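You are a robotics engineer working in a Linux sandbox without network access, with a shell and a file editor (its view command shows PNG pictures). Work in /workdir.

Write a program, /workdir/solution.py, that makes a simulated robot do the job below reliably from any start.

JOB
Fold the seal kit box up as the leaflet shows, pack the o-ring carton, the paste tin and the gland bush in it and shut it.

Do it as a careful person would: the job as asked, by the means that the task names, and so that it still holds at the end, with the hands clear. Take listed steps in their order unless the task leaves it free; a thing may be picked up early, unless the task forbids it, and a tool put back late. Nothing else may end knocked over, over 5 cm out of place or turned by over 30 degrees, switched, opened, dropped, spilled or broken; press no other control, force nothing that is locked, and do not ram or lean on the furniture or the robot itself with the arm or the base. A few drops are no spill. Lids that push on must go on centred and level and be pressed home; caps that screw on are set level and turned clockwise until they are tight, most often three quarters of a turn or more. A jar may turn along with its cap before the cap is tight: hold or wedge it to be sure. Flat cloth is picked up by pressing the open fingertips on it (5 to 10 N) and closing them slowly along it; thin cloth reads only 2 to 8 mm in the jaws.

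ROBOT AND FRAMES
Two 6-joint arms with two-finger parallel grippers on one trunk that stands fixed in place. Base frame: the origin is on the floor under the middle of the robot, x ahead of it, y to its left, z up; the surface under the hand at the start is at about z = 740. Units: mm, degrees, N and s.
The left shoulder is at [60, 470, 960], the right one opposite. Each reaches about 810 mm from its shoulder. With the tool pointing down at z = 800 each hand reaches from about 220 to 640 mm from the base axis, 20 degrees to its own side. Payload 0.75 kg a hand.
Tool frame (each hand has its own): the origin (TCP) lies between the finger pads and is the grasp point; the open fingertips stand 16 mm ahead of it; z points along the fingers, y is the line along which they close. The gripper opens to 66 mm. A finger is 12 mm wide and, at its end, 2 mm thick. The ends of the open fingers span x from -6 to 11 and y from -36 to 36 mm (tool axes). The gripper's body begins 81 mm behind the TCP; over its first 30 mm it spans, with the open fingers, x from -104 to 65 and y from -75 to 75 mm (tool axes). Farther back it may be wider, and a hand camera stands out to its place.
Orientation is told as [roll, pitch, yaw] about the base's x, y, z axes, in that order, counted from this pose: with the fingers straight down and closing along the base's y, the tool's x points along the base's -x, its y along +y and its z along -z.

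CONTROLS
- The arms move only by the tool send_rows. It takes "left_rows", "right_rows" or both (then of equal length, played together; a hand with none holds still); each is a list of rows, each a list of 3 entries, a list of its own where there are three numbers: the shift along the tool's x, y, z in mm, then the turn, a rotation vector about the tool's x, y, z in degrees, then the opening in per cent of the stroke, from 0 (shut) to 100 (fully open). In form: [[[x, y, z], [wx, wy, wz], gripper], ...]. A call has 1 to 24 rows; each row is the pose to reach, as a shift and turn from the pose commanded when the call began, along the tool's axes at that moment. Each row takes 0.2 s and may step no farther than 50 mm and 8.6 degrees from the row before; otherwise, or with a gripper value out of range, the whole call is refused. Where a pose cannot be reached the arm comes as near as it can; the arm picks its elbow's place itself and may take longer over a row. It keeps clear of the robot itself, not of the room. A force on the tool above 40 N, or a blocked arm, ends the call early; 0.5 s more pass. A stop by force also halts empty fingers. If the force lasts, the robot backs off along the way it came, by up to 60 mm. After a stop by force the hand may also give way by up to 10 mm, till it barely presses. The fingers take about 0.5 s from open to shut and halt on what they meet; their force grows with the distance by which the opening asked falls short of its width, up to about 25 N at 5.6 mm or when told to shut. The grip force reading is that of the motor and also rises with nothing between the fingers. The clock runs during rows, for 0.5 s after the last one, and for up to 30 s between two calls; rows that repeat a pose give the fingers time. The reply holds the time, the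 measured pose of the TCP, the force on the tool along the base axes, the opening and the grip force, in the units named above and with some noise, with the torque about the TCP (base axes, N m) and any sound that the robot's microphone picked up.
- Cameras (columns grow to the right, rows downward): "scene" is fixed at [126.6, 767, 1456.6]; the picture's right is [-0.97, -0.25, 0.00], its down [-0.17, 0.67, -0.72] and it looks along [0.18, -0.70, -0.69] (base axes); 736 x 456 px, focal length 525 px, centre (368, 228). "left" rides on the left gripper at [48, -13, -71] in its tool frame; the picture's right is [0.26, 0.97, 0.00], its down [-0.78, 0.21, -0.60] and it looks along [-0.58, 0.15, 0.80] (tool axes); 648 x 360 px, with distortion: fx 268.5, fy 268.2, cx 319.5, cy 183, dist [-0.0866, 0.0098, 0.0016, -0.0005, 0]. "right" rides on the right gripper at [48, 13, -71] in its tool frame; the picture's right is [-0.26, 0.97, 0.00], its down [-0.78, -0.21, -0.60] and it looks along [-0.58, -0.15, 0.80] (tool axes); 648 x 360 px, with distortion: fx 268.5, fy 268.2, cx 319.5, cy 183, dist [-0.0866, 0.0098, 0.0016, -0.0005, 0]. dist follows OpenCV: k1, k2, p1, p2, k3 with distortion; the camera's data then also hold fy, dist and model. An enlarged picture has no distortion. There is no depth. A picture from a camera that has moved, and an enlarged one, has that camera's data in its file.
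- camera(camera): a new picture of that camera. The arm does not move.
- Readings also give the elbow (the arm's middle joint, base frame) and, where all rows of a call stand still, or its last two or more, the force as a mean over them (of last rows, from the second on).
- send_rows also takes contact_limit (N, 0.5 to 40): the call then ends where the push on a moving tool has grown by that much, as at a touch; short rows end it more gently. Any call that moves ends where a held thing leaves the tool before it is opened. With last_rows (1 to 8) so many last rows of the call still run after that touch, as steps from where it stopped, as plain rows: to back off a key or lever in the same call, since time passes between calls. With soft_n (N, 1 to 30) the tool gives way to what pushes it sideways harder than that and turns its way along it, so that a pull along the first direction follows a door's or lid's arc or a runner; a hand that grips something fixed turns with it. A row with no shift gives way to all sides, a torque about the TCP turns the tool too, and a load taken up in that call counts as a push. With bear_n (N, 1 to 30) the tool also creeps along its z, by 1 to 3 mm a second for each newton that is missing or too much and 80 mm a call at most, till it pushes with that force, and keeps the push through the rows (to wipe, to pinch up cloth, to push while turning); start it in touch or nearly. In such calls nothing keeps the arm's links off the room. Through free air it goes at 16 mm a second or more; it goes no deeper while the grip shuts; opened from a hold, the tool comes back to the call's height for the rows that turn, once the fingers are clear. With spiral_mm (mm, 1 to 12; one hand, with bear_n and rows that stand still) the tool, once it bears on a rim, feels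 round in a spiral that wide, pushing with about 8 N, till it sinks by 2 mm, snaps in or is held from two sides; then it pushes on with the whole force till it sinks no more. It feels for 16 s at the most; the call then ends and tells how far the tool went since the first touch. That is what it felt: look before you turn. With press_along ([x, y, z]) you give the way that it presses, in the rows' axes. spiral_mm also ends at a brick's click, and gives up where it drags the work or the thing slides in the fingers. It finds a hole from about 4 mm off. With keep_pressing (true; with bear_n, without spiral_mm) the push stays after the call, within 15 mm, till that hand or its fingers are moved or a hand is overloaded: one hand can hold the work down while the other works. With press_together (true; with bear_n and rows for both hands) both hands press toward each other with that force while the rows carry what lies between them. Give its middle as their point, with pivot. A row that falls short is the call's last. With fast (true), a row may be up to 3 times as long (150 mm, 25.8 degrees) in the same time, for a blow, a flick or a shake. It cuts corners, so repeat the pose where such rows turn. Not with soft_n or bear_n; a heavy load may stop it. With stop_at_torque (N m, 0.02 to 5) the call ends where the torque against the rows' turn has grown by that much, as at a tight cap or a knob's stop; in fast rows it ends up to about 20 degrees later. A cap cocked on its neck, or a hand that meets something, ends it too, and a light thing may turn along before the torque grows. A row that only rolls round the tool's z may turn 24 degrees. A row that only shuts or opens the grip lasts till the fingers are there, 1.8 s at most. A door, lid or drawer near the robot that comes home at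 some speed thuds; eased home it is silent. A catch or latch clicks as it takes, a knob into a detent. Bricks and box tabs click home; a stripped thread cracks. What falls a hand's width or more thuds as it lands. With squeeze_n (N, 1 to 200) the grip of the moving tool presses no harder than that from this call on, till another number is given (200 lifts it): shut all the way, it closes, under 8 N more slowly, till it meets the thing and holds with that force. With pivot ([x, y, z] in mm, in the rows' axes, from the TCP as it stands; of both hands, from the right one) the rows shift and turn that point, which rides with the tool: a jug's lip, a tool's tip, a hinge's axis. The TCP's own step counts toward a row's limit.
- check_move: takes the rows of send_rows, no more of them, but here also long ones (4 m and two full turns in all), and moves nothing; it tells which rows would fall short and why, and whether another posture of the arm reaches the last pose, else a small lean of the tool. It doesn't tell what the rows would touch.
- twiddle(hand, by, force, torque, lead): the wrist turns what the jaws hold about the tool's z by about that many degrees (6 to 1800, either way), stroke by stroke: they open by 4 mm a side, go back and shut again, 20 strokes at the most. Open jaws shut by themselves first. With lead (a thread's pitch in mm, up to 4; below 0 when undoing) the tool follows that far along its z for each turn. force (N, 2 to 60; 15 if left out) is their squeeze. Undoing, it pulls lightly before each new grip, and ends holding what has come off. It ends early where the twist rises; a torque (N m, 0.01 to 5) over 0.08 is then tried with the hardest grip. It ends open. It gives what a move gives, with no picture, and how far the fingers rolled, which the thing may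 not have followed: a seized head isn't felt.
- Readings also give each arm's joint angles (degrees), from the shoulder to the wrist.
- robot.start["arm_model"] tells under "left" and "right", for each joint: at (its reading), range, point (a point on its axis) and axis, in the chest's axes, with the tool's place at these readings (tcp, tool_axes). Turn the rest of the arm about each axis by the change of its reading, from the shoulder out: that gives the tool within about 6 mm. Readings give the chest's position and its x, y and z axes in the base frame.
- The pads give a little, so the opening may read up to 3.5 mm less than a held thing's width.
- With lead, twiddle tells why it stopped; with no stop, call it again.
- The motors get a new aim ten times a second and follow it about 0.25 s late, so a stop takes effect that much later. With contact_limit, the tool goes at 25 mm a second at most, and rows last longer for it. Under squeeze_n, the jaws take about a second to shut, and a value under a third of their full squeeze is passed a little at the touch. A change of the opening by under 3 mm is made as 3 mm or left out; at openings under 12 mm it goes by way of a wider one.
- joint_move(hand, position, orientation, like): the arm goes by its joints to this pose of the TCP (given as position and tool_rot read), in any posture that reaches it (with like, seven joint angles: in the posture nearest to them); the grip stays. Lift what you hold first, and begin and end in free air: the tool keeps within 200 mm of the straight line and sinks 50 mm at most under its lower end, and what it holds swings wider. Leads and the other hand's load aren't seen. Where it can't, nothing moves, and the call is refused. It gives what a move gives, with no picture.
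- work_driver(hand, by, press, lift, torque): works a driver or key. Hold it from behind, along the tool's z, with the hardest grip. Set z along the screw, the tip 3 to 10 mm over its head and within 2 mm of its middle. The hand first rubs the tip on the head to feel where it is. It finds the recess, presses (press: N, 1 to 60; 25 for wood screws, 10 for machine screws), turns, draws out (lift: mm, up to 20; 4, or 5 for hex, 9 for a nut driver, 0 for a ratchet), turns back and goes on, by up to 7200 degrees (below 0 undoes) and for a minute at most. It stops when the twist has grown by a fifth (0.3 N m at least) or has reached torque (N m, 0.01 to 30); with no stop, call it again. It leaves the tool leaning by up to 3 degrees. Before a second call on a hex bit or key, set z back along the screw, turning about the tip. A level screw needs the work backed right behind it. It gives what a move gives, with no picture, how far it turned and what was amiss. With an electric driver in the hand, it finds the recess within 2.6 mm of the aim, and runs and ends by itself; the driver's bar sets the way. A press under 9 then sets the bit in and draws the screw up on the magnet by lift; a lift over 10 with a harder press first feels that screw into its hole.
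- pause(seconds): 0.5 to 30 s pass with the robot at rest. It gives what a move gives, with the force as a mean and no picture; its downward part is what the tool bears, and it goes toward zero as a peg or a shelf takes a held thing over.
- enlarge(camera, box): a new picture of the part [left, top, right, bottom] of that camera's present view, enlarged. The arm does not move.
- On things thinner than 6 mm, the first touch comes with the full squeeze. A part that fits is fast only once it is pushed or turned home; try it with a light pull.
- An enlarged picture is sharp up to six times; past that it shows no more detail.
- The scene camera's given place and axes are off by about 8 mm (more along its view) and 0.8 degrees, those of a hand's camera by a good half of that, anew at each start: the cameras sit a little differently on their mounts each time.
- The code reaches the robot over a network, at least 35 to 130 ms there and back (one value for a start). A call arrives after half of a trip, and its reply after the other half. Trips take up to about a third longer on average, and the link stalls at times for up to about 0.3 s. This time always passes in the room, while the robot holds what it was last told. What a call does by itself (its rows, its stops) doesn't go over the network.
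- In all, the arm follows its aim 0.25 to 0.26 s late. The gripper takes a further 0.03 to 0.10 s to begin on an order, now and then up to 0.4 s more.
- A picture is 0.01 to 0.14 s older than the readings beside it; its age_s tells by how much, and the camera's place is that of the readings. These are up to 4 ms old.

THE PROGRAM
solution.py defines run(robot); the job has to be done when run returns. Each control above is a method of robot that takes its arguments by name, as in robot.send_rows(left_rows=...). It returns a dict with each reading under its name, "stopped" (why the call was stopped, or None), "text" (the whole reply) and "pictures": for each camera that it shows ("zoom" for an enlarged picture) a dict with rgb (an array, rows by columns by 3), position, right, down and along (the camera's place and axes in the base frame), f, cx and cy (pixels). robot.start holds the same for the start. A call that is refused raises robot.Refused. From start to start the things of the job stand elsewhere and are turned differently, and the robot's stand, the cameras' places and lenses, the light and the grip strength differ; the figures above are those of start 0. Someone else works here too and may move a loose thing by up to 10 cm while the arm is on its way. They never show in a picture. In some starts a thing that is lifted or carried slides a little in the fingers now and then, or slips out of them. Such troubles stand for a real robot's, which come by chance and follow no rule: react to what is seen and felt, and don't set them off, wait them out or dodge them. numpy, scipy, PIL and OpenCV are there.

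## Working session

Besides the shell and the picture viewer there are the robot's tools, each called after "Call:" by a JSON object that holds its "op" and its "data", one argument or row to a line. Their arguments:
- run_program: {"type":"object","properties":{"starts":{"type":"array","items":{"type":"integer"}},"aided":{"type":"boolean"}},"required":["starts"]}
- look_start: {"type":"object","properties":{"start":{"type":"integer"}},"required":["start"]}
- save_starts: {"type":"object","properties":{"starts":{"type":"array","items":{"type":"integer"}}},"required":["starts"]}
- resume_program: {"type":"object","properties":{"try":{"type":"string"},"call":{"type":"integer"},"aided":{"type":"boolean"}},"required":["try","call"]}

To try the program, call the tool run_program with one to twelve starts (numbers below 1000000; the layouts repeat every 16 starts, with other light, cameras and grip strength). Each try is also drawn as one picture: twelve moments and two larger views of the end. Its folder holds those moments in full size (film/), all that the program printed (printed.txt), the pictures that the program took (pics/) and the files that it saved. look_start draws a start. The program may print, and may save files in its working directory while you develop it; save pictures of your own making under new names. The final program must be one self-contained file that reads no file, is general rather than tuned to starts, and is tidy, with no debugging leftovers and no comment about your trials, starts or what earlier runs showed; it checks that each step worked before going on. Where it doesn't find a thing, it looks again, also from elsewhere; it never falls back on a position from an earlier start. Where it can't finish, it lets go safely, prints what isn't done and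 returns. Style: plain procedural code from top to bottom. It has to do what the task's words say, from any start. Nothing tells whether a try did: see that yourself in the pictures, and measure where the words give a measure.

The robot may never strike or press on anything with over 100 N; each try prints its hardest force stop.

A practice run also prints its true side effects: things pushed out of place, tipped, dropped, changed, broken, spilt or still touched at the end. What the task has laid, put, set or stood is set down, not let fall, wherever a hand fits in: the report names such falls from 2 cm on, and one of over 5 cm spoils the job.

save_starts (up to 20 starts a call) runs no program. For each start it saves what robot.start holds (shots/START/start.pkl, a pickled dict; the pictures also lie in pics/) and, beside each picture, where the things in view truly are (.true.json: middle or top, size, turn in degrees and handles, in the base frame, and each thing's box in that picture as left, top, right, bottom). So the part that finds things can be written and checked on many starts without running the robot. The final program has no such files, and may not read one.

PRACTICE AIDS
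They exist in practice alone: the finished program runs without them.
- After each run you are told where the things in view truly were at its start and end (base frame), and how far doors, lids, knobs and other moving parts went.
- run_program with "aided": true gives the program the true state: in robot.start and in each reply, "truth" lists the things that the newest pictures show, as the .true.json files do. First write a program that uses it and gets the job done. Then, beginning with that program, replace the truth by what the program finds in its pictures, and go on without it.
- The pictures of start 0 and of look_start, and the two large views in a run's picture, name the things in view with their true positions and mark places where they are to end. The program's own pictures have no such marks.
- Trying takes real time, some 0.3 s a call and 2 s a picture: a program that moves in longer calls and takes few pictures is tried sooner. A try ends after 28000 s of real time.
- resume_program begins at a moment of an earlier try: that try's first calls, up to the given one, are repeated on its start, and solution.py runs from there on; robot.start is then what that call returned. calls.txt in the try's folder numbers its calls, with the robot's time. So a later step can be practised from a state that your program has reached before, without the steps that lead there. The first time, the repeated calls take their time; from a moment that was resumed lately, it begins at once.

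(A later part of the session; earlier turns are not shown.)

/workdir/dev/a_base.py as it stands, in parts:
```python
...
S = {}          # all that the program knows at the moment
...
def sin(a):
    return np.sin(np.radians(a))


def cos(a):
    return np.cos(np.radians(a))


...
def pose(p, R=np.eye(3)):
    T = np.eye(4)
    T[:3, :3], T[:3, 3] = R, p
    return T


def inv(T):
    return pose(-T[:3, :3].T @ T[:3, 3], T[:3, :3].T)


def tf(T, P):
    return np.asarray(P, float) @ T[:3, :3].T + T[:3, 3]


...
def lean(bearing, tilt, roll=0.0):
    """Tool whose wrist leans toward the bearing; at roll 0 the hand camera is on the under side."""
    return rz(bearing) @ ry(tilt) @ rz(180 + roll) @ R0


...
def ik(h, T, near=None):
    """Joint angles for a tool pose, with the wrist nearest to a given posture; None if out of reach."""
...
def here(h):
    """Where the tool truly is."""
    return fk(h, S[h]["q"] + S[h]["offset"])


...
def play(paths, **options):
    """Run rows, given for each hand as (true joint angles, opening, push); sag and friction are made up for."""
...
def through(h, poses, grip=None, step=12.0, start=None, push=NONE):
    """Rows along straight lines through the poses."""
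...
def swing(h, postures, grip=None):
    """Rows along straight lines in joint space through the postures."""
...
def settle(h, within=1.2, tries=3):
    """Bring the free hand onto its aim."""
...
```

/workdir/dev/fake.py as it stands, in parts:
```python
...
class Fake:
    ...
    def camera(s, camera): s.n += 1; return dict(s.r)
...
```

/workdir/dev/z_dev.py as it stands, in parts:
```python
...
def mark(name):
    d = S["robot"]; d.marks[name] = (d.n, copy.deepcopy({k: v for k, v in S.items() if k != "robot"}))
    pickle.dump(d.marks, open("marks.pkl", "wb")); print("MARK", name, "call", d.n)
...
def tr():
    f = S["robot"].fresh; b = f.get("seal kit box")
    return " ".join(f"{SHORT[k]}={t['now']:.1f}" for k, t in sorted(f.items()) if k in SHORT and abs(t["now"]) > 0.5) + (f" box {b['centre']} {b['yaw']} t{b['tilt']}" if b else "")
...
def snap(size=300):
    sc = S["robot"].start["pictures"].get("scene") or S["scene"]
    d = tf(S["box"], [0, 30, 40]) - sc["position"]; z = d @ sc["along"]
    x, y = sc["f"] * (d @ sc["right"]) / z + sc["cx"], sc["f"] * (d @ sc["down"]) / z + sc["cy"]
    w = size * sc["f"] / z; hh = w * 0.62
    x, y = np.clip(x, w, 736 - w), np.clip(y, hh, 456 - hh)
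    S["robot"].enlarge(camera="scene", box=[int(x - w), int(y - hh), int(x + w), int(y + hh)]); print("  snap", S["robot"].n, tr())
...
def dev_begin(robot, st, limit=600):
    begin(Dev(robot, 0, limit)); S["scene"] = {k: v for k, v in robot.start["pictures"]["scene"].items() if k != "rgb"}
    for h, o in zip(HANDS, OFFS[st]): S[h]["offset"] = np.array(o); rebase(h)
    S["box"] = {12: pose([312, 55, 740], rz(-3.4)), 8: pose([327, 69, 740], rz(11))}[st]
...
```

```bash
cd /workdir; ls; ls dev runs | head -80; cat dev/a_base.py
```

```text
dev
pics
runs
shots
solution.py
start0
tmp
dev:
a_base.py
e1.py
e2.py
e3.py
fake.py
kin.py
lib0.py
mk.py
plot.py
vis.py
x1.py
x10.py
x11.py
x2.py
x3.py
x4.py
x5.py
x6.py
x7.py
x8.py
x9.py
z_dev.py

runs:
002_start5
003_start11
004_start11
005_start12
005_start8
006_start12
006_start8
007_start12
007_start8
008_start12
009_start11
010_start12
011_start12
012_start12
013_start12
014_start12
015_start12
016_start12
017_start12
018_start12
019_start12
020_start12
021_start12
022_start12
023_start12
024_start12
import numpy as np
import cv2
from scipy.ndimage import map_coordinates
from scipy.spatial.transform import Rotation

HANDS = ("left", "right")
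SIDE = {"left": -1.0, "right": 1.0}
OTHER = {"left": "right", "right": "left"}
TABLE = 740.0
R0 = np.diag([-1.0, 1.0, -1.0])
S = {}          # all that the program knows at the moment


class Failed(Exception):
    """A step could not be done."""


# ---------------------------------------------------------------- geometry

def unit(v):
    v = np.asarray(v, float)
    return v / np.linalg.norm(v)


def sin(a):
    return np.sin(np.radians(a))


def cos(a):
    return np.cos(np.radians(a))


def rx(a):
    return np.array([[1, 0, 0], [0, cos(a), -sin(a)], [0, sin(a), cos(a)]])


def ry(a):
    return np.array([[cos(a), 0, sin(a)], [0, 1, 0], [-sin(a), 0, cos(a)]])


def rz(a):
    return np.array([[cos(a), -sin(a), 0], [sin(a), cos(a), 0], [0, 0, 1]])


def rv(v):
    """Rotation matrix of a rotation vector in degrees."""
    return cv2.Rodrigues(np.radians(np.asarray(v, float)))[0]


def vr(R):
    return Rotation.from_matrix(R).as_rotvec(degrees=True)


def pose(p, R=np.eye(3)):
    T = np.eye(4)
    T[:3, :3], T[:3, 3] = R, p
    return T


def inv(T):
    return pose(-T[:3, :3].T @ T[:3, 3], T[:3, :3].T)


def tf(T, P):
    return np.asarray(P, float) @ T[:3, :3].T + T[:3, 3]


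def delta(x):
    return pose(x[:3], rv(x[3:6]))


def blend(A, B, s):
    return pose(A[:3, 3] * (1 - s) + B[:3, 3] * s, A[:3, :3] @ rv(vr(A[:3, :3].T @ B[:3, :3]) * s))


def apart(A, B):
    """Distance and angle between two poses."""
    c = (np.trace(A[:3, :3].T @ B[:3, :3]) - 1) / 2
    return np.linalg.norm(A[:3, 3] - B[:3, 3]), np.degrees(np.arccos(np.clip(c, -1, 1)))


def lean(bearing, tilt, roll=0.0):
    """Tool whose wrist leans toward the bearing; at roll 0 the hand camera is on the under side."""
    return rz(bearing) @ ry(tilt) @ rz(180 + roll) @ R0


# ---------------------------------------------------------------- the arms

TOOL = np.array([[0, 0, 1.0], [0, 1, 0], [-1, 0, 0]])
UPPER, FORE, HAND = np.hypot(60, 300), 300.0, 199.8
LIMITS = np.array([[-175, 175], [-104, 70], [2, 178], [-175, 175], [-105, 126], [-175, 175.0]])
FRICTION = np.array([0.24, 0.62, 0.5, 0.2, 0.15, 0.25])     # degrees by which a joint trails its aim
SOFTNESS = np.array([0.78, 0.24, 0.255, 1.11, 0.715, 1.1])      # degrees by which it gives to 1 N m
NONE = np.zeros(3)


def chain(h, q):
    """Tool pose, and a point and the axis of every joint."""
    s = SIDE[h]
    shoulder = np.array([60, -470 * s, 960.0])
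    R1 = rz(s * q[0])
    elbow = shoulder + R1 @ ry(q[1]) @ [60, 0, 300]
    R3 = R1 @ ry(q[1] + q[2] - 90)
    wrist = elbow + R3[:, 0] * FORE
    R4 = R3 @ rx(s * q[3])
    R6 = R4 @ ry(q[4]) @ rx(s * q[5])
    points = np.array([shoulder, shoulder, elbow, wrist, wrist, wrist])
    axes = np.array([[0, 0, s], R1[:, 1], R1[:, 1], s * R3[:, 0], R4[:, 1], s * R6[:, 0]])
    return pose(wrist + R6[:, 0] * HAND, R6 @ TOOL), points, axes


def fk(h, q):
    return chain(h, q)[0]


def ik(h, T, near=None):
    """Joint angles for a tool pose, with the wrist nearest to a given posture; None if out of reach."""
    s = SIDE[h]
    d = T[:3, 3] - T[:3, 2] * HAND - [60, -470 * s, 960]
    L = np.linalg.norm(d)
    if not 100 < L < UPPER + FORE - 0.05:
        return None
    q0 = s * np.degrees(np.arctan2(d[1], d[0]))
    up = np.degrees(np.arctan2(np.hypot(d[0], d[1]), d[2]) - np.arccos((UPPER**2 + L * L - FORE**2) / (2 * UPPER * L)))
    q1 = up - np.degrees(np.arctan2(60, 300))
    q2 = up + 180 - np.degrees(np.arccos((UPPER**2 + FORE**2 - L * L) / (2 * UPPER * FORE))) - q1
    M = (rz(s * q0) @ ry(q1 + q2 - 90)).T @ T[:3, :3] @ TOOL.T
    a, b, c = np.degrees([np.arctan2(M[1, 0], -M[2, 0]), np.arccos(np.clip(M[0, 0], -1, 1)), np.arctan2(M[0, 1], M[0, 2])])
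    both = (np.array([[q0, q1, q2, s * a, b, s * c], [q0, q1, q2, s * a + 180, -b, s * c + 180]]) + 180) % 360 - 180
    if near is None:
        return both[0]
    return both[np.abs(both - near)[:, 3:5].sum(1).argmin()]


def sag(h, q):
    """Degrees by which each joint gives under the arm's own weight."""
    T, points, axes = chain(h, q)
    torque = np.zeros(6)
    for last, at, kg in ((1, points[1] + 0.65 * (points[2] - points[1]), 0.8),
                         (2, points[2] + 0.55 * (points[3] - points[2]), 0.75),
                         (5, tf(T, [-8, 0, -125]), 0.75)):
        r = at - points[:last + 1]
        torque[:last + 1] += 0.0062 * kg * (r[:, 0] * axes[:last + 1, 1] - r[:, 1] * axes[:last + 1, 0])
    return torque * SOFTNESS


def strain(h, q, push):
    """Degrees by which each joint has to be sent past its place for the fingertips to push with a force (and torque)."""
    T, points, axes = chain(h, q)
    torque = np.cross(tf(T, [4, 0, 16]) - points, push[:3]) / 1000 + (push[3:] if len(push) > 3 else 0)
    return (torque * axes).sum(1) * SOFTNESS


def read_pose(h, reply):
    return pose(reply[h + "_position"], Rotation.from_euler("xyz", reply[h + "_tool_rot"], degrees=True).as_matrix() @ R0)


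def take_readings(reply):
    for h in HANDS:
        rough = np.delete(np.array(reply[h + "_joint angles"], float), 2)
        q = ik(h, read_pose(h, reply), rough)
        S[h]["q"] = rough if q is None else q
        S[h]["width"] = reply[h + "_width"]
        S[h]["force"] = np.array(reply[h + "_contact_force"], float)


def here(h):
    """Where the tool truly is."""
    return fk(h, S[h]["q"] + S[h]["offset"])


def aimed(h):
    """Where the tool was last sent."""
    return fk(h, S[h]["aim"])


def begin(robot):
    S["robot"] = robot
    for h in HANDS:
        S[h] = {"offset": np.zeros(6), "drag": np.zeros(6), "push": NONE, "past": np.zeros(6)}
    take_readings(robot.start)
    for h in HANDS:
        rebase(h)
        S[h]["grip"] = min(100.0, S[h]["width"] / 0.66)


def rebase(h, share=1.0):
    """Work out the pose that the motors were told from the pose where the free arm has come to rest."""
    arm = S[h]
    told = fk(h, arm["q"] - sag(h, arm["q"]) + FRICTION * arm["drag"])
    if share == 1:
        arm["told"], arm["aim"] = told, arm["q"] + arm["offset"]
    else:
        arm["told"] = blend(arm["told"], told, share)


def play(paths, **options):
    """Run rows, given for each hand as (true joint angles, opening, push); sag and friction are made up for."""
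    n = max(len(p) for p in paths.values())
    steps = {h: [(S[h]["told"], S[h]["grip"])] for h in paths}
    for i in range(n):
        told = {}
        for h, path in paths.items():
            arm = S[h]
            q, grip, push = path[min(i, len(path) - 1)]
            past = strain(h, q, push)
            arm["drag"] = np.clip(arm["drag"] + (q + past - arm["aim"] - arm["past"]) / (0.3 * FRICTION), -1, 1)
            arm.update(aim=q, grip=grip, push=push, past=past)
            told[h] = fk(h, q + past - arm["offset"] - sag(h, q) + FRICTION * arm["drag"])
        gaps = np.array([apart(steps[h][-1][0], told[h]) for h in paths])
        parts = int((gaps / [45, 8.4]).max()) + 1
        for h in paths:
            steps[h] += [(blend(steps[h][-1][0], told[h], (k + 1) / parts), S[h]["grip"]) for k in range(parts)]
    for first in range(0, len(steps[h]) - 1, 24):
        rows = {}
        for h in paths:
            start = inv(steps[h][first][0])
            moves = [(start @ T, grip) for T, grip in steps[h][first + 1:first + 25]]
            rows[h + "_rows"] = [[T[:3, 3].tolist(), vr(T[:3, :3]).tolist(), float(grip)] for T, grip in moves]
            S[h]["told"] = steps[h][first + len(moves)][0]
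        reply = S["robot"].send_rows(**rows, **options)
        take_readings(reply)
        if reply["stopped"]:
            print("stopped:", reply["stopped"])
            for h in paths:
                S[h].update(drag=np.zeros(6), past=np.zeros(6), push=NONE)
                rebase(h)
            return False
    return True


def through(h, poses, grip=None, step=12.0, start=None, push=NONE):
    """Rows along straight lines through the poses."""
    grip = S[h]["grip"] if grip is None else grip
    q = S[h]["aim"] if start is None else start
    A, rows = fk(h, q), []
    for B in poses:
        far, turn = apart(A, B)
        n = int(max(1, np.ceil(far / step), np.ceil(turn / 5.5)))
        for i in range(n):
            q = ik(h, blend(A, B, (i + 1) / n), q)
            if q is None:
                raise Failed(f"the {h} hand cannot reach where it has to go")
            rows.append((q, grip, np.asarray(push, float)))
        A = B
    return rows


def swing(h, postures, grip=None):
    """Rows along straight lines in joint space through the postures."""
    grip = S[h]["grip"] if grip is None else grip
    a, rows = S[h]["aim"], []
    for b in postures:
        Ts = [fk(h, a + (b - a) * s) for s in np.linspace(0, 1, 13)]
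        most = max(max(far / 32, turn / 6.3) for far, turn in map(apart, Ts, Ts[1:]))
        n = int(max(1, np.ceil(12 * most)))
        rows += [(a + (b - a) * (i + 1) / n, grip, NONE) for i in range(n)]
        a = b
    return rows


def settle(h, within=1.2, tries=3):
    """Bring the free hand onto its aim."""
    target = S[h]["aim"]
    for _ in range(tries):
        if apart(here(h), fk(h, target))[0] < within:
            break
        rebase(h)
        play({h: [(target, S[h]["grip"], NONE)] * 2})
```

```bash
cd /workdir; cat dev/z_dev.py; cat dev/mk.py; cat dev/x10.py
```

```text
import pickle, copy, base64, faulthandler, sys, os
np.set_printoptions(precision=1, suppress=True, linewidth=170)
class Dev:
    """Wraps the robot: numbers the calls, keeps the replies, and saves checkpoints."""
    def __init__(s, robot, n0=0, limit=900):
        faulthandler.dump_traceback_later(limit, exit=True, file=sys.__stderr__)
        s.r, s.n, s.start, s.Refused, s.last, s.marks, s.truth = robot, n0, robot.start, robot.Refused, robot.start, {}, {}
        s.note(robot.start); s.log = []
    def note(s, r):
        s.fresh = {t["name"].replace("seal kit box ", ""): t for t in r.get("truth", [])}; s.truth.update(s.fresh)
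    def __getattr__(s, k):
        f = getattr(s.r, k)
        def g(**kw):
            r = f(**kw); s.n += 1; s.last = r; s.note(r)
            if k == "send_rows":
                for h in HANDS:
                    if h + "_rows" in kw: s.log.append(dict(n=s.n, h=h, told=S[h]["told"].copy(), rows=kw[h + "_rows"], T=read_pose(h, r), j=r[h + "_joint angles"], F=r[h + "_contact_force"], M=r[h + "_torque"], stopped=r["stopped"], aim=S[h]["aim"], drag=S[h]["drag"]))
                pickle.dump(s.log, open("log.pkl", "wb"))
            for line in r["text"].split("\n"):
                if any(w in line for w in ("sound", "click", "thud", "hear")): print("  SOUND", s.n, line)
            return r
        return g
def mark(name):
    d = S["robot"]; d.marks[name] = (d.n, copy.deepcopy({k: v for k, v in S.items() if k != "robot"}))
    pickle.dump(d.marks, open("marks.pkl", "wb")); print("MARK", name, "call", d.n)
def restore(robot, limit=900):
    n, st = pickle.loads(base64.b64decode(STATE)); S.update(st); S["robot"] = Dev(robot, n, limit)
SHORT = {"left side": "near", "right side": "far", "left front ear": "nearF", "right front ear": "farF", "left back ear": "nearB", "right back ear": "farB", "front wall": "front", "wall top": "top", "inner wall": "inner", "back wall": "back", "lid": "lid", "lid flap": "flap", "left lid wing": "nearW", "right lid wing": "farW"}
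def tr():
    f = S["robot"].fresh; b = f.get("seal kit box")
    return " ".join(f"{SHORT[k]}={t['now']:.1f}" for k, t in sorted(f.items()) if k in SHORT and abs(t["now"]) > 0.5) + (f" box {b['centre']} {b['yaw']} t{b['tilt']}" if b else "")
def true_box():
    b = S["robot"].truth["seal kit box"]; return pose([b["centre"][0], b["centre"][1], TABLE], rz(b["yaw"]))
def show(h, tag="", tip=(4.5, 0, 16)):
    B = inv(S["box"]); a, m = tf(B @ aimed(h), tip), tf(B @ here(h), tip)
    print(f"#{S['robot'].n}", tag, h[0], "at", m, "err", m - a, "F", B[:3, :3] @ S[h]["force"], "w", S[h]["width"], "|", tr())
def snap(size=300):
    sc = S["robot"].start["pictures"].get("scene") or S["scene"]
    d = tf(S["box"], [0, 30, 40]) - sc["position"]; z = d @ sc["along"]
    x, y = sc["f"] * (d @ sc["right"]) / z + sc["cx"], sc["f"] * (d @ sc["down"]) / z + sc["cy"]
    w = size * sc["f"] / z; hh = w * 0.62
    x, y = np.clip(x, w, 736 - w), np.clip(y, hh, 456 - hh)
    S["robot"].enlarge(camera="scene", box=[int(x - w), int(y - hh), int(x + w), int(y + hh)]); print("  snap", S["robot"].n, tr())
def at(p, R, tip=(4.5, 0, 16)):
    R = S["box"][:3, :3] @ R
    return pose(tf(S["box"], p) - R @ tip, R)
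OFFS = {12: ([0.29, -0.37, 0.29, 0.54, -1.18, -0.15], [-1.94, -1.01, 0.82, 5.13, 0.03, -1.57]), 8: ([-1.4, -0.38, 0.56, 3.21, -0.4, -0.62], [1.17, -0.41, 0.04, -2.27, -1.48, 3.08])}
def dev_begin(robot, st, limit=600):
    begin(Dev(robot, 0, limit)); S["scene"] = {k: v for k, v in robot.start["pictures"]["scene"].items() if k != "rgb"}
    for h, o in zip(HANDS, OFFS[st]): S[h]["offset"] = np.array(o); rebase(h)
    S["box"] = {12: pose([312, 55, 740], rz(-3.4)), 8: pose([327, 69, 740], rz(11))}[st]
def rebox():
    t = S["robot"].fresh; b = t["seal kit box"]; S["box"] = pose([*b["centre"][:2], 740], rz(b["yaw"]))
"""mk.py exp.py [run_dir mark]: builds solution.py from the parts, with an optional saved state."""
import sys, glob, pickle, base64
src = "".join(open(f).read() for f in sorted(glob.glob("/workdir/dev/[a-y]_*.py"))) + open("/workdir/dev/z_dev.py").read()
if len(sys.argv) > 2:
    m = pickle.load(open(glob.glob(f"/workdir/runs/{sys.argv[2]}*/marks.pkl")[0], "rb"))[sys.argv[3]]
    src += f"STATE = {base64.b64encode(pickle.dumps(m))!r}\n"; print("resume call", m[0])
open("/workdir/solution.py", "w").write(src + open(sys.argv[1]).read())
compile(open("/workdir/solution.py").read(), "solution.py", "exec")
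def run(robot):
    dev_begin(robot, 12); B = S["box"][:3, :3]; h = "left"; v = 30
    w = 55.0; g = w / 0.66
    R = lean(0, 3.5, 90); inn = lambda w: (4.5, -w / 2, 16)
    p = np.array([85.5, v, 5.3])
    def sh(t):
        T = inv(S["box"]) @ here(h); w = S[h]["width"] / 2; a = S["robot"].truth.get("right side", {"now": 0})["now"]; o = tf(T, [4.5, w, 16]) - [86.5, 0, 3.8]
        print(S["robot"].n, t, "outer in flap", (ry(a) @ o).round(2).tolist(), "inner", tf(T, [4.5, -w, 16]), "w", 2 * w, "g", S["robot"].last.get("left_gripper_force"), "F", B.T @ S[h]["force"], tr())
    def row(t, grip, f, w, dz=0):
        T = at(p + [0, 0, dz], lean(0, 3.5 - t, 90), inn(w)); F = np.array([0, 0, -f])
        return (ik(h, T, S[h]["aim"]), grip, np.r_[F, np.cross(T[:3, :3] @ [0, -w / 2, 0], F) / 1000])
    play({h: swing(h, [ik(h, at(p + [0, 0, 60], R, inn(w)))], g)})
    play({h: through(h, [at(p + [0, 0, 8], R, inn(w))])}); settle(h, 0.8); sh("over")
    play({h: [row(0, g, 0, w, 4), row(0, g, 2, w)]}); sh("down")
    S["robot"].camera(camera=h); mark("down")
    P = 18
    play({h: [row(0, g, 8, w), row(0, g, P, w)]}); sh("press")
    play({h: [row(0, 0, P, 52)] * 5}, squeeze_n=12); sh("squeeze")
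    for t0 in range(0, 54, 9):
        play({h: [row(t, 0, P, S[h]["width"]) for t in (t0 + 3, t0 + 6, t0 + 9)]}); sh(t0 + 9); t = t0 + 9
        if S[h]["width"] < 40: break
    S["robot"].camera(camera=h); snap()
    play({h: [row(t, 100, 6, w) for w in (55, 60, 66, 66)]}); sh("open"); mark("open")
```

```bash
cd /workdir; cat dev/vis.py; cat dev/fake.py
```

```text
from scipy.ndimage import map_coordinates
TH = 1.3
def mirror(half): return half + [(-u, v) for u, v in half[::-1]]
PANELS = {"base": (None, None, None, mirror([(86.5, -81.5), (86.5, 81.6)])),
    "front": ("base", (0, -81.5), (-1, 0), mirror([(88.4, -132.5), (88.4, -85), (86.5, -81.5)])),
    "top": ("front", (0, -132.5), (-1, 0), mirror([(83.8, -139.4), (84, -132.5)])),
    "inner": ("top", (0, -139.4), (-1, 0), mirror([(80.2, -190.6), (83.8, -139.4)])),
    "back": ("base", (0, 81.6), (1, 0), mirror([(86.3, 81.6), (86.3, 132.4)])),
    "lid": ("back", (0, 132.4), (1, 0), mirror([(82.3, 132.4), (82.3, 286)])),
    "flap": ("lid", (0, 286), (1, 0), mirror([(76.9, 286), (65.4, 328.8)]))}
for k, s in (("far", 1), ("near", -1)):
    flip = lambda poly: [(s * u, v) for u, v in poly[::s]]
    PANELS[k] = ("base", (86.5 * s, 0), (0, -s), flip([(86.5, -79.5), (137.5, -79.5), (137.5, 79.5), (86.5, 79.5)]))
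    PANELS[k + "F"] = (k, (0, -78.3), (-1, 0), flip([(89.7, -140), (125.2, -140), (135.6, -119.5), (135.6, -78.3), (89.7, -78.3)]))
    PANELS[k + "B"] = (k, (0, 78.3), (1, 0), flip([(89.7, 78.3), (135.5, 78.3), (135.5, 116.5), (125.2, 136.6), (89.7, 136.6)]))
    PANELS[k + "W"] = ("lid", (81.6 * s, 0), (0, -s), flip([(81.6, 139.4), (91, 141), (98.6, 146.2), (107, 155), (115, 168), (124.6, 186.4), (124.6, 262.2), (81.6, 280)]))
def panel_poses(ang):
    out = {}
    for k, (par, piv, ax, _) in PANELS.items():
        if par is None: out[k] = np.eye(4); continue
        R = rv(np.r_[ax, 0] * ang.get(k, 0.0)); p = np.r_[piv, 0]
        out[k] = out[par] @ pose(p - R @ p, R)
    return out
def tf(T, P): return np.asarray(P, float) @ T[:3, :3].T + T[:3, 3]
def cam_pose(pic):
    U, _, Vt = np.linalg.svd(np.column_stack([pic["right"], pic["down"], pic["along"]]))
    return pose(pic["position"], U @ Vt)
def project(pic, Pc):
    z = np.maximum(Pc[..., 2], 1e-3); x, y = Pc[..., 0] / z, Pc[..., 1] / z
    k1, k2, p1, p2 = pic.get("dist", [0] * 4)[:4]
    r2 = np.minimum(x * x + y * y, 4); g = 1 + k1 * r2 + k2 * r2 * r2
    return np.stack([pic["f"] * (x * g + 2 * p1 * x * y + p2 * (r2 + 2 * x * x)) + pic["cx"] - 0.5,
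                     pic.get("fy", pic["f"]) * (y * g + 2 * p2 * x * y + p1 * (r2 + 2 * y * y)) + pic["cy"] - 0.5], -1)
def flat_edges(step=4):
    half = [(0, -190.6), (29.5, -190.6), None, (33, -193.7), (63, -193.7), None, (66, -190.6), (80.2, -190.6), (83.9, -136), None, (88.4, -134), (88.4, -87), None,
            (89.7, -82), (89.7, -140), (125.2, -140), (135.6, -119.5), (135.6, -81), None, (137.5, -79), (137.5, 79), None, (135.5, 81), (135.5, 116.5), (125.2, 136.6), (89.7, 136.6), (89.7, 82), None,
            (86.3, 82), (86.3, 134), None, (83, 139.4), (91, 141), (98.6, 146.2), (107, 155), (115, 168), (124.6, 186.4), (124.6, 262.2), (82.6, 279.8), None, (76.6, 287.4), (65.4, 328.8), (0, 328.8), None,
            (29.2, -78.5), (29.2, -74), (66, -74), (66, -78.5), (29.2, -78.5)]
    P, N = [], []
    for a, b in zip(half, half[1:]):
        if a is None or b is None: continue
        a, b = np.array(a, float), np.array(b, float); L = np.linalg.norm(b - a); n = max(1, int(L / step)); d = (b - a) / L
        for t in (np.arange(n) + 0.5) / n:
            for s in (1, -1):
                P.append(np.r_[(a + (b - a) * t) * [s, 1], TH]); N.append([s * d[1], -d[0], 0])
    return np.array(P), np.array(N)
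def cardness(rgb):
    f = cv2.GaussianBlur(rgb.astype("f4"), (0, 0), 0.7)
    return np.maximum(f[..., 0] - f[..., 2], 0)
def delta(x): return pose(x[:3], rv(x[3:6]))
def fit_flat(pic, C, mask, ranges=(30, 20, 12, 8, 5, 3, 3), prior=(15, 5)):
    """C: camera in the box frame"""
    P, N = flat_edges(); img = cardness(pic["rgb"]); H, W = img.shape
    piv = pose([0, 0, 100], np.eye(3)); x = np.zeros(6)
    def pr(x, Q): return project(pic, tf(np.linalg.inv(C @ piv @ delta(x) @ np.linalg.inv(piv)), Q))
    for rng in ranges:
        p = pr(x, P); Tn = np.cross([0, 0, 1], N); t = pr(x, P + Tn) - p; n = np.stack([t[:, 1], -t[:, 0]], 1); n /= np.linalg.norm(n, axis=1)[:, None] + 1e-9
        n *= np.sign(((pr(x, P + N) - p) * n).sum(1))[:, None]
        ok = (p[:, 0] > 3) & (p[:, 0] < W - 4) & (p[:, 1] > 3) & (p[:, 1] < H - 4)
        s = np.arange(-rng - 2, rng + 2.1, 0.5); q = p[:, None] + n[:, None] * s[None, :, None]
        v = map_coordinates(img, [q[..., 1], q[..., 0]], order=1, mode="nearest")
        m = map_coordinates(mask.astype("f4"), [q[..., 1], q[..., 0]], order=0, cval=1) > 0
        ok &= ~m[:, len(s) // 2]
        g = (v[:, :-4] - v[:, 4:]) / (v.max(1)[:, None] + 15) * ~m[:, 2:-2]; ss = s[2:-2]
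        j = (g * np.exp(-0.5 * (ss / rng) ** 2)).argmax(1).clip(1, len(ss) - 2); i = np.arange(len(P))
        a, b, c = g[i, j - 1], g[i, j], g[i, j + 1]
        d = ss[j] + 0.5 * np.clip(0.5 * (a - c) / np.minimum(a - 2 * b + c, -1e-6), -1, 1)
        seen = ok.copy(); ok &= b > 0.12
        tgt = p + n * d[:, None]
        for _ in range(4):
            p0 = pr(x, P[ok]); r = ((tgt[ok] - p0) * n[ok]).sum(1)
            J = np.stack([((pr(x + e * 0.01, P[ok]) - p0) * n[ok]).sum(1) / 0.01 for e in np.eye(6)], 1)
            sg = max(0.4, rng / 5); w = 1 / (1 + (r / sg) ** 2) / sg ** 2 * 0.25
            pw = 1 / np.repeat(prior, 3) ** 2
            A = J.T @ (J * w[:, None]) + np.diag(pw)
            x = x + np.linalg.solve(A, J.T @ (r * w) - pw * x)
    return C @ piv @ delta(x) @ np.linalg.inv(piv), dict(good=(abs(r) < 1).sum(), seen=seen.sum(), rms=np.sqrt(np.mean(r[abs(r) < 1] ** 2)), sd=np.sqrt(np.diag(np.linalg.inv(A))), p=pr(x, P), ok=ok, r=r, P=P, N=N)
def rays(pic, px):
    K = np.array([[pic["f"], 0, pic["cx"] - 0.5], [0, pic.get("fy", pic["f"]), pic["cy"] - 0.5], [0, 0, 1]])
    n = cv2.undistortPointsIter(np.asarray(px, float).reshape(-1, 1, 2), K, np.array(pic.get("dist", [0.0] * 5), float), None, None, (3, 30, 1e-6))[:, 0]
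    return np.c_[n, np.ones(len(n))]
"""Offline stand-in for the robot: ideal arms, no contact; catches hangs and bad rows."""
import sys, pickle, numpy as np, json, os
from scipy.spatial.transform import Rotation as Rot
os.chdir("/workdir/tmp")
ns = {}; exec(compile(open("/workdir/solution.py").read(), "solution.py", "exec"), ns)
st = int(sys.argv[1])
class Fake:
    class Refused(Exception): pass
    def __init__(s):
        s.start = pickle.load(open(f"/workdir/shots/{st}/start.pkl", "rb"))
        s.start["truth"] = [t for c in ("scene", "left", "right") for t in json.load(open(f"/workdir/shots/{st}/pics/000_{c}.true.json"))["things"]]
        s.r = dict(s.start); s.n = 0; s.T = None
    def send_rows(s, **kw):
        s.n += 1; r = dict(s.r); S = ns["S"]
        for h in ("left", "right"):
            rows = kw.get(h + "_rows"); P = np.eye(4)
            assert len(rows or []) <= 24
            for p, w, g in rows or []:
                T = ns["pose"](p, ns["rv"](w)); d, a = ns["apart"](T, P); P = T
                assert d <= 50 and a <= 8.6 and 0 <= g <= 100, (d, a, g)
            q = S[h]["aim"] - S[h]["offset"]; P = ns["fk"](h, q)
            if (q < ns["LIMITS"][:, 0]).any() or (q > ns["LIMITS"][:, 1]).any(): print("UNREACHABLE", h, P[:3, 3], q)
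            r[h + "_position"] = P[:3, 3].tolist(); r[h + "_width"] = S[h]["grip"] * .66
            r[h + "_tool_rot"] = Rot.from_matrix(P[:3, :3] @ ns["R0"]).as_euler("xyz", degrees=True).tolist()
            r[h + "_joint angles"] = np.insert(q, 2, 0).tolist()
        r['stopped'] = None; s.r = r; return r
    def camera(s, camera): s.n += 1; return dict(s.r)
    def pause(s, seconds): s.n += 1; return dict(s.r)
    def enlarge(s, camera, box): s.n += 1; return dict(s.r, pictures={"zoom": s.start["pictures"][camera]})
f = Fake(); ns["run"](f); print("calls", f.n)
```

View /workdir/start0/pics/000_scene.png

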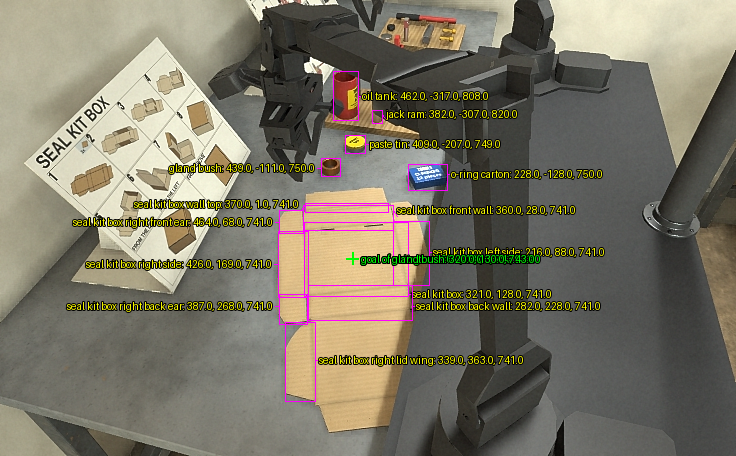

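```bash
cd /workdir; ls runs/023_start12 runs/023_start12/pics runs/023_start12/film; cat runs/023_start12/printed.txt; cat shots/12/pics/000_scene.true.json | head -c 3500; nproc; free -g
```

```text
runs/023_start12:
calls.txt
film
film.png
log.pkl
marks.pkl
pics
printed.txt
solution.py

runs/023_start12/film:
00_0s.png
01_0s.png
02_5s.png
03_5s.png
04_10s.png
05_10s.png
06_16s.png
07_16s.png
08_22s.png
09_22s.png
10_22s.png
11_22s.png

runs/023_start12/pics:
000_left.json
000_left.png
000_right.json
000_right.png
000_scene.json
000_scene.png
008_left.json
008_left.png
018_left.json
018_left.png
019_zoom.json
019_zoom.png
5 over outer in flap [53.34, 31.44, 3.69] inner [84.9 31.4 10.9] w 55.0 g 0.0 F [ 4.9 -4.8 -0.1]  box [312.0, 55.0, 741.0] -3.0 t0
6 down outer in flap [53.87, 31.99, -1.55] inner [85.8 31.8  5.4] w 54.7 g 0.1 F [-0.9 -0.2  8.6]  box [312.0, 55.0, 741.0] -3.0 t0
MARK down call 7
8 press outer in flap [54.05, 32.08, -1.49] inner [86.3 32.   5.1] w 54.3 g 0.0 F [-6.4  3.9 23.7]  box [312.0, 55.0, 741.0] -3.0 t0
9 squeeze outer in flap [52.34, 32.18, -1.42] inner [87.  32.   5.2] w 51.9 g 9.6 F [ 3.6 -2.  17.1]  box [312.0, 55.0, 741.0] -3.0 t0
10 9 outer in flap [52.13, 32.31, -1.49] inner [86.9 32.2  5.4] w 51.6 g 9.4 F [ 6.1 -4.  14.8] far=9.0 box [312.0, 55.0, 741.0] -3.0 t0
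11 18 outer in flap [51.87, 32.6, -1.86] inner [86.8 32.4  5.4] w 51.2 g 10.3 F [ 4.8 -3.1 14.5] far=18.3 box [312.0, 55.0, 741.0] -3.0 t0
12 27 outer in flap [51.91, 33.02, -1.65] inner [89.  32.4  5.8] w 48.8 g 9.2 F [ 7.1 -5.  14.2] far=26.1 box [312.0, 55.0, 741.0] -3.0 t0
13 36 outer in flap [51.49, 33.39, -1.37] inner [89.1 32.5  5.9] w 48.2 g 9.8 F [ 6.5 -5.1 13. ] far=34.4 box [312.0, 55.0, 741.0] -3.0 t0
14 45 outer in flap [19.32, 33.29, 9.05] inner [91.  33.4  5.8] w 16.6 g 0.0 F [-0.8 -1.4 15.6] far=11.6 box [313.0, 55.0, 741.0] -3.0 t0
  snap 16 far=11.6 box [314.0, 55.0, 741.0] -3.0 t0
17 open outer in flap [58.87, 34.14, 34.13] inner [88.5 33.8  5.7] w 65.3 g 0.0 F [-0.6  1.6  3.1] far=11.6 box [312.0, 56.0, 741.0] -3.0 t0
MARK open call 17
{"time_s": 0.0, "things": [{"name": "seal kit box", "centre": [312.0, 55.0, 741.0], "size": [173.0, 163.0, 3.0], "yaw": -3.0, "tilt": 0, "foot_top_z": [740.0, 743.0], "box": [293, 199, 377, 280]}, {"name": "o-ring carton", "centre": [492.0, -113.0, 750.0], "size": [70.0, 50.0, 20.0], "yaw": -86.0, "tilt": 0, "foot_top_z": [740.0, 760.0], "box": [432, 259, 471, 300]}, {"name": "seal kit box inside", "top": [312.0, 57.0, 743.0], "size": [146.0, 126.0], "yaw": -3.0}, {"name": "paste tin", "centre": [343.0, -240.0, 749.0], "size": [48.0, 46.0, 19.0], "yaw": -52.0, "tilt": 0, "foot_top_z": [740.0, 759.0], "box": [390, 345, 415, 372]}, {"name": "gland bush", "centre": [261.0, -166.0, 750.0], "size": [42.0, 42.0, 20.0], "yaw": -93.0, "tilt": 0, "foot_top_z": [740.0, 760.0], "box": [349, 335, 360, 348]}, {"name": "jack ram", "centre": [432.0, -407.0, 820.0], "size": [24.0, 24.0, 149.0], "yaw": -90.0, "tilt": 0, "foot_top_z": [746.0, 895.0], "box": [476, 397, 505, 436]}, {"name": "seal kit box inner wall", "centre": [302.0, -109.0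, 741.0], "handles": [[301.0, -126.0, 741.0]], "moves": "turns", "axis": [-1.0, 0.06, 0.0], "pivot": [304.0, -84.0, 741.0], "now": -0.0, "shut_open": [90.0, 0.0], "box": [317, 287, 403, 317]}, {"name": "seal kit box wall top", "centre": [304.0, -81.0, 741.0], "moves": "turns", "axis": [-1.0, 0.06, 0.0], "pivot": [304.0, -77.0, 741.0], "now": -0.0, "shut_open": [90.0, 0.0], "box": [316, 296, 337, 304]}, {"name": "wiper ring", "centre": [344.0, -409.0, 769.0], "size": [35.0, 35.0, 6.0], "yaw": -90.0, "tilt": 0, "foot_top_z": [766.0, 772.0], "box": [427, 434, 447, 454]}, {"name": "seal kit box right front ear", "centre": [417.0, -58.0, 741.0], "handles": [[412.0, -81.0, 741.0]], "moves": "turns", "axis": [-1.0, 0.06, 0.0], "pivot": [420.0, -29.0, 741.0], "now": -0.0, "shut_open": [90.0, 0.0], "box": [401, 268, 418, 284]}, {"name": "seal kit box front wall", "centre": [306.0, -52.0, 741.0], "moves": "turns", "axis": [-1.0, 0.06, 0.0], "pivot": [307.0, -26.0, 741.0], "now": -0.0, "shut_open": [90.0, 0.0], "box": [309, 268, 359, 302]}, {"name": "seal kit box left side", "centre": [200.0, 62.0, 741.0], "moves": "turns", "axis": [0.06, 1.0, 0.0], "pivot": [225.0, 60.0, 741.0], "now": -0.0, "shut_open": [90.0, 0.0], "box": [271, 216, 309, 283]}, {"name": "seal kit box back wall", "centre": [318.0, 162.0, 741.0], "moves": "turns", "axis": [1.0, -0.06, 0.0], "pivot": [316.0, 137.0, 741.0], "now": -0.0, "shut_open": [90.0, 0.0], "box": [289, 181, 371, 215]}, {"name": "oil tank", "centre": [512.0, -417.0, 808.0], "size": [56.0, 56.0, 100.0], "yaw": -90.0, "tilt": 0, "foot_top_z": [758.0, 858.0], "box": [512, 385, 558, 436]}, {"name": "seal kit box left front ear", "centre": [194.0, -46.0, 741.0], "handles": [[203.0, -69.0, 741.0]], "moves": "turns", "axis": [-1.0, 0.06, 0.0], "pivot":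 [195.0, -16.0, 741.0], "now": -0.0, "shut_open": [90.0, 0.0], "box": [289, 279, 313, 309]}, {"name": "seal kit box left back ear", "centre": [206.0, 168.0, 741.0], "handles": [[217.0, 190.0, 741.0]], "moves": "turns", "axis": [1.0, -0.06, 0.0], "pivot": [204.0, 140.0, 741.0], "now": 0.0, "shut_open": [90.0, 0.0], "box": [269, 195, 292, 221]}]}2
               total        used        free      shared  buff/cache   available
Mem:               3           0           3           0           0           3
Swap:              0           0           0
```

```bash
cd /workdir; cat > dev/x12.py <<'EOF'
def run(robot):
    dev_begin(robot, 12); h = "left"; v = 30; L = 52.0
    K = S["box"] @ pose([86.5, v, 0])
    ang = lambda: S["robot"].truth.get("right side", {"now": 0})["now"]
    def sh(t):
        T = inv(K) @ here(h); w = S[h]["width"] / 2
        print(S["robot"].n, t, "in", tf(T, [4.5, -w, 16]), "out", tf(T, [4.5, w, 16]), "w", 2 * w, "g", S["robot"].last.get("left_gripper_force"), "F", K[:3, :3].T @ S[h]["force"], tr())
    def T_(d, t, w, z=5.3):
        R = lean(0, -t, 90); return K @ pose(np.array([-d, 0, z]) - R @ [4.5, -w / 2, 16], R)
    def row(d, t, w, grip, f, z=5.3):
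        T = T_(d, t, w, z); F = np.array([0, 0, -f])
        return (ik(h, T, S[h]["aim"]), grip, np.r_[F, np.cross(T[:3, :3] @ [0, -w / 2, 0], F) / 1000])
    def width(d, a0, t):
        ze = max(L * sin(a0) - 1.5, 0); b = np.array([-ze * sin(t) - d, ze * cos(t) + 1.5]); e = np.array([cos(t), sin(t)])
        return -b @ e + np.sqrt(max((b @ e) ** 2 - b @ b + L * L, 0))
    play({h: swing(h, [ik(h, T_(4, -3.5, 62, 65))], 62 / .66)})
    P = 19
    for k, (d, t0, t1) in enumerate([(4, -3.5, 22), (9, -3, 22), (14, -3, 22)]):
        a0 = ang(); w0 = min(66, width(d, a0, 0) + 4); g = w0 / .66
        play({h: through(h, [T_(d, t0, w0, 13)], g)}); settle(h, 0.8); sh("over")
        play({h: [row(d, t0, w0, g, 0, 9), row(d, t0, w0, g, 2), row(d, t0, w0, g, 8), row(d, t0, w0, g, P)]}); sh("press")
        if k == 0: S["robot"].camera(camera=h)
        play({h: [row(d, t0, width(d, a0, 0), 0, P)] * 5}, squeeze_n=12); sh("squeeze")
        dw = S[h]["width"] - width(d, a0, 0)
        for ts in np.linspace(t0, t1, 10)[1:].reshape(3, 3):
            play({h: [row(d, t, width(d, a0, t - t0) + dw, 0, P) for t in ts]}); sh(f"t={ts[-1]:.0f} pw={width(d, a0, ts[-1] - t0) + dw:.1f}")
        w = S[h]["width"]
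        play({h: [row(d, t1 - 4, w, 0, P), row(d, t1 - 9, w, 0, P), row(d, t1 - 14, w, 100, 12), row(d, t1 - 16, w + 2, 100, 5), row(d, t1 - 18, 64, 100, 0, 8), row(d, t1 - 20, 66, 100, 0, 12)]}); sh("open"); mark(f"c{k}")
    S["robot"].camera(camera=h); snap()
EOF
python3 dev/mk.py dev/x12.py && timeout 60 python3 dev/fake.py 12 | tail -3
```

```text
MARK c2 call 23
  snap 25  box [312.0, 55.0, 741.0] -3.0 t0
calls 25
```

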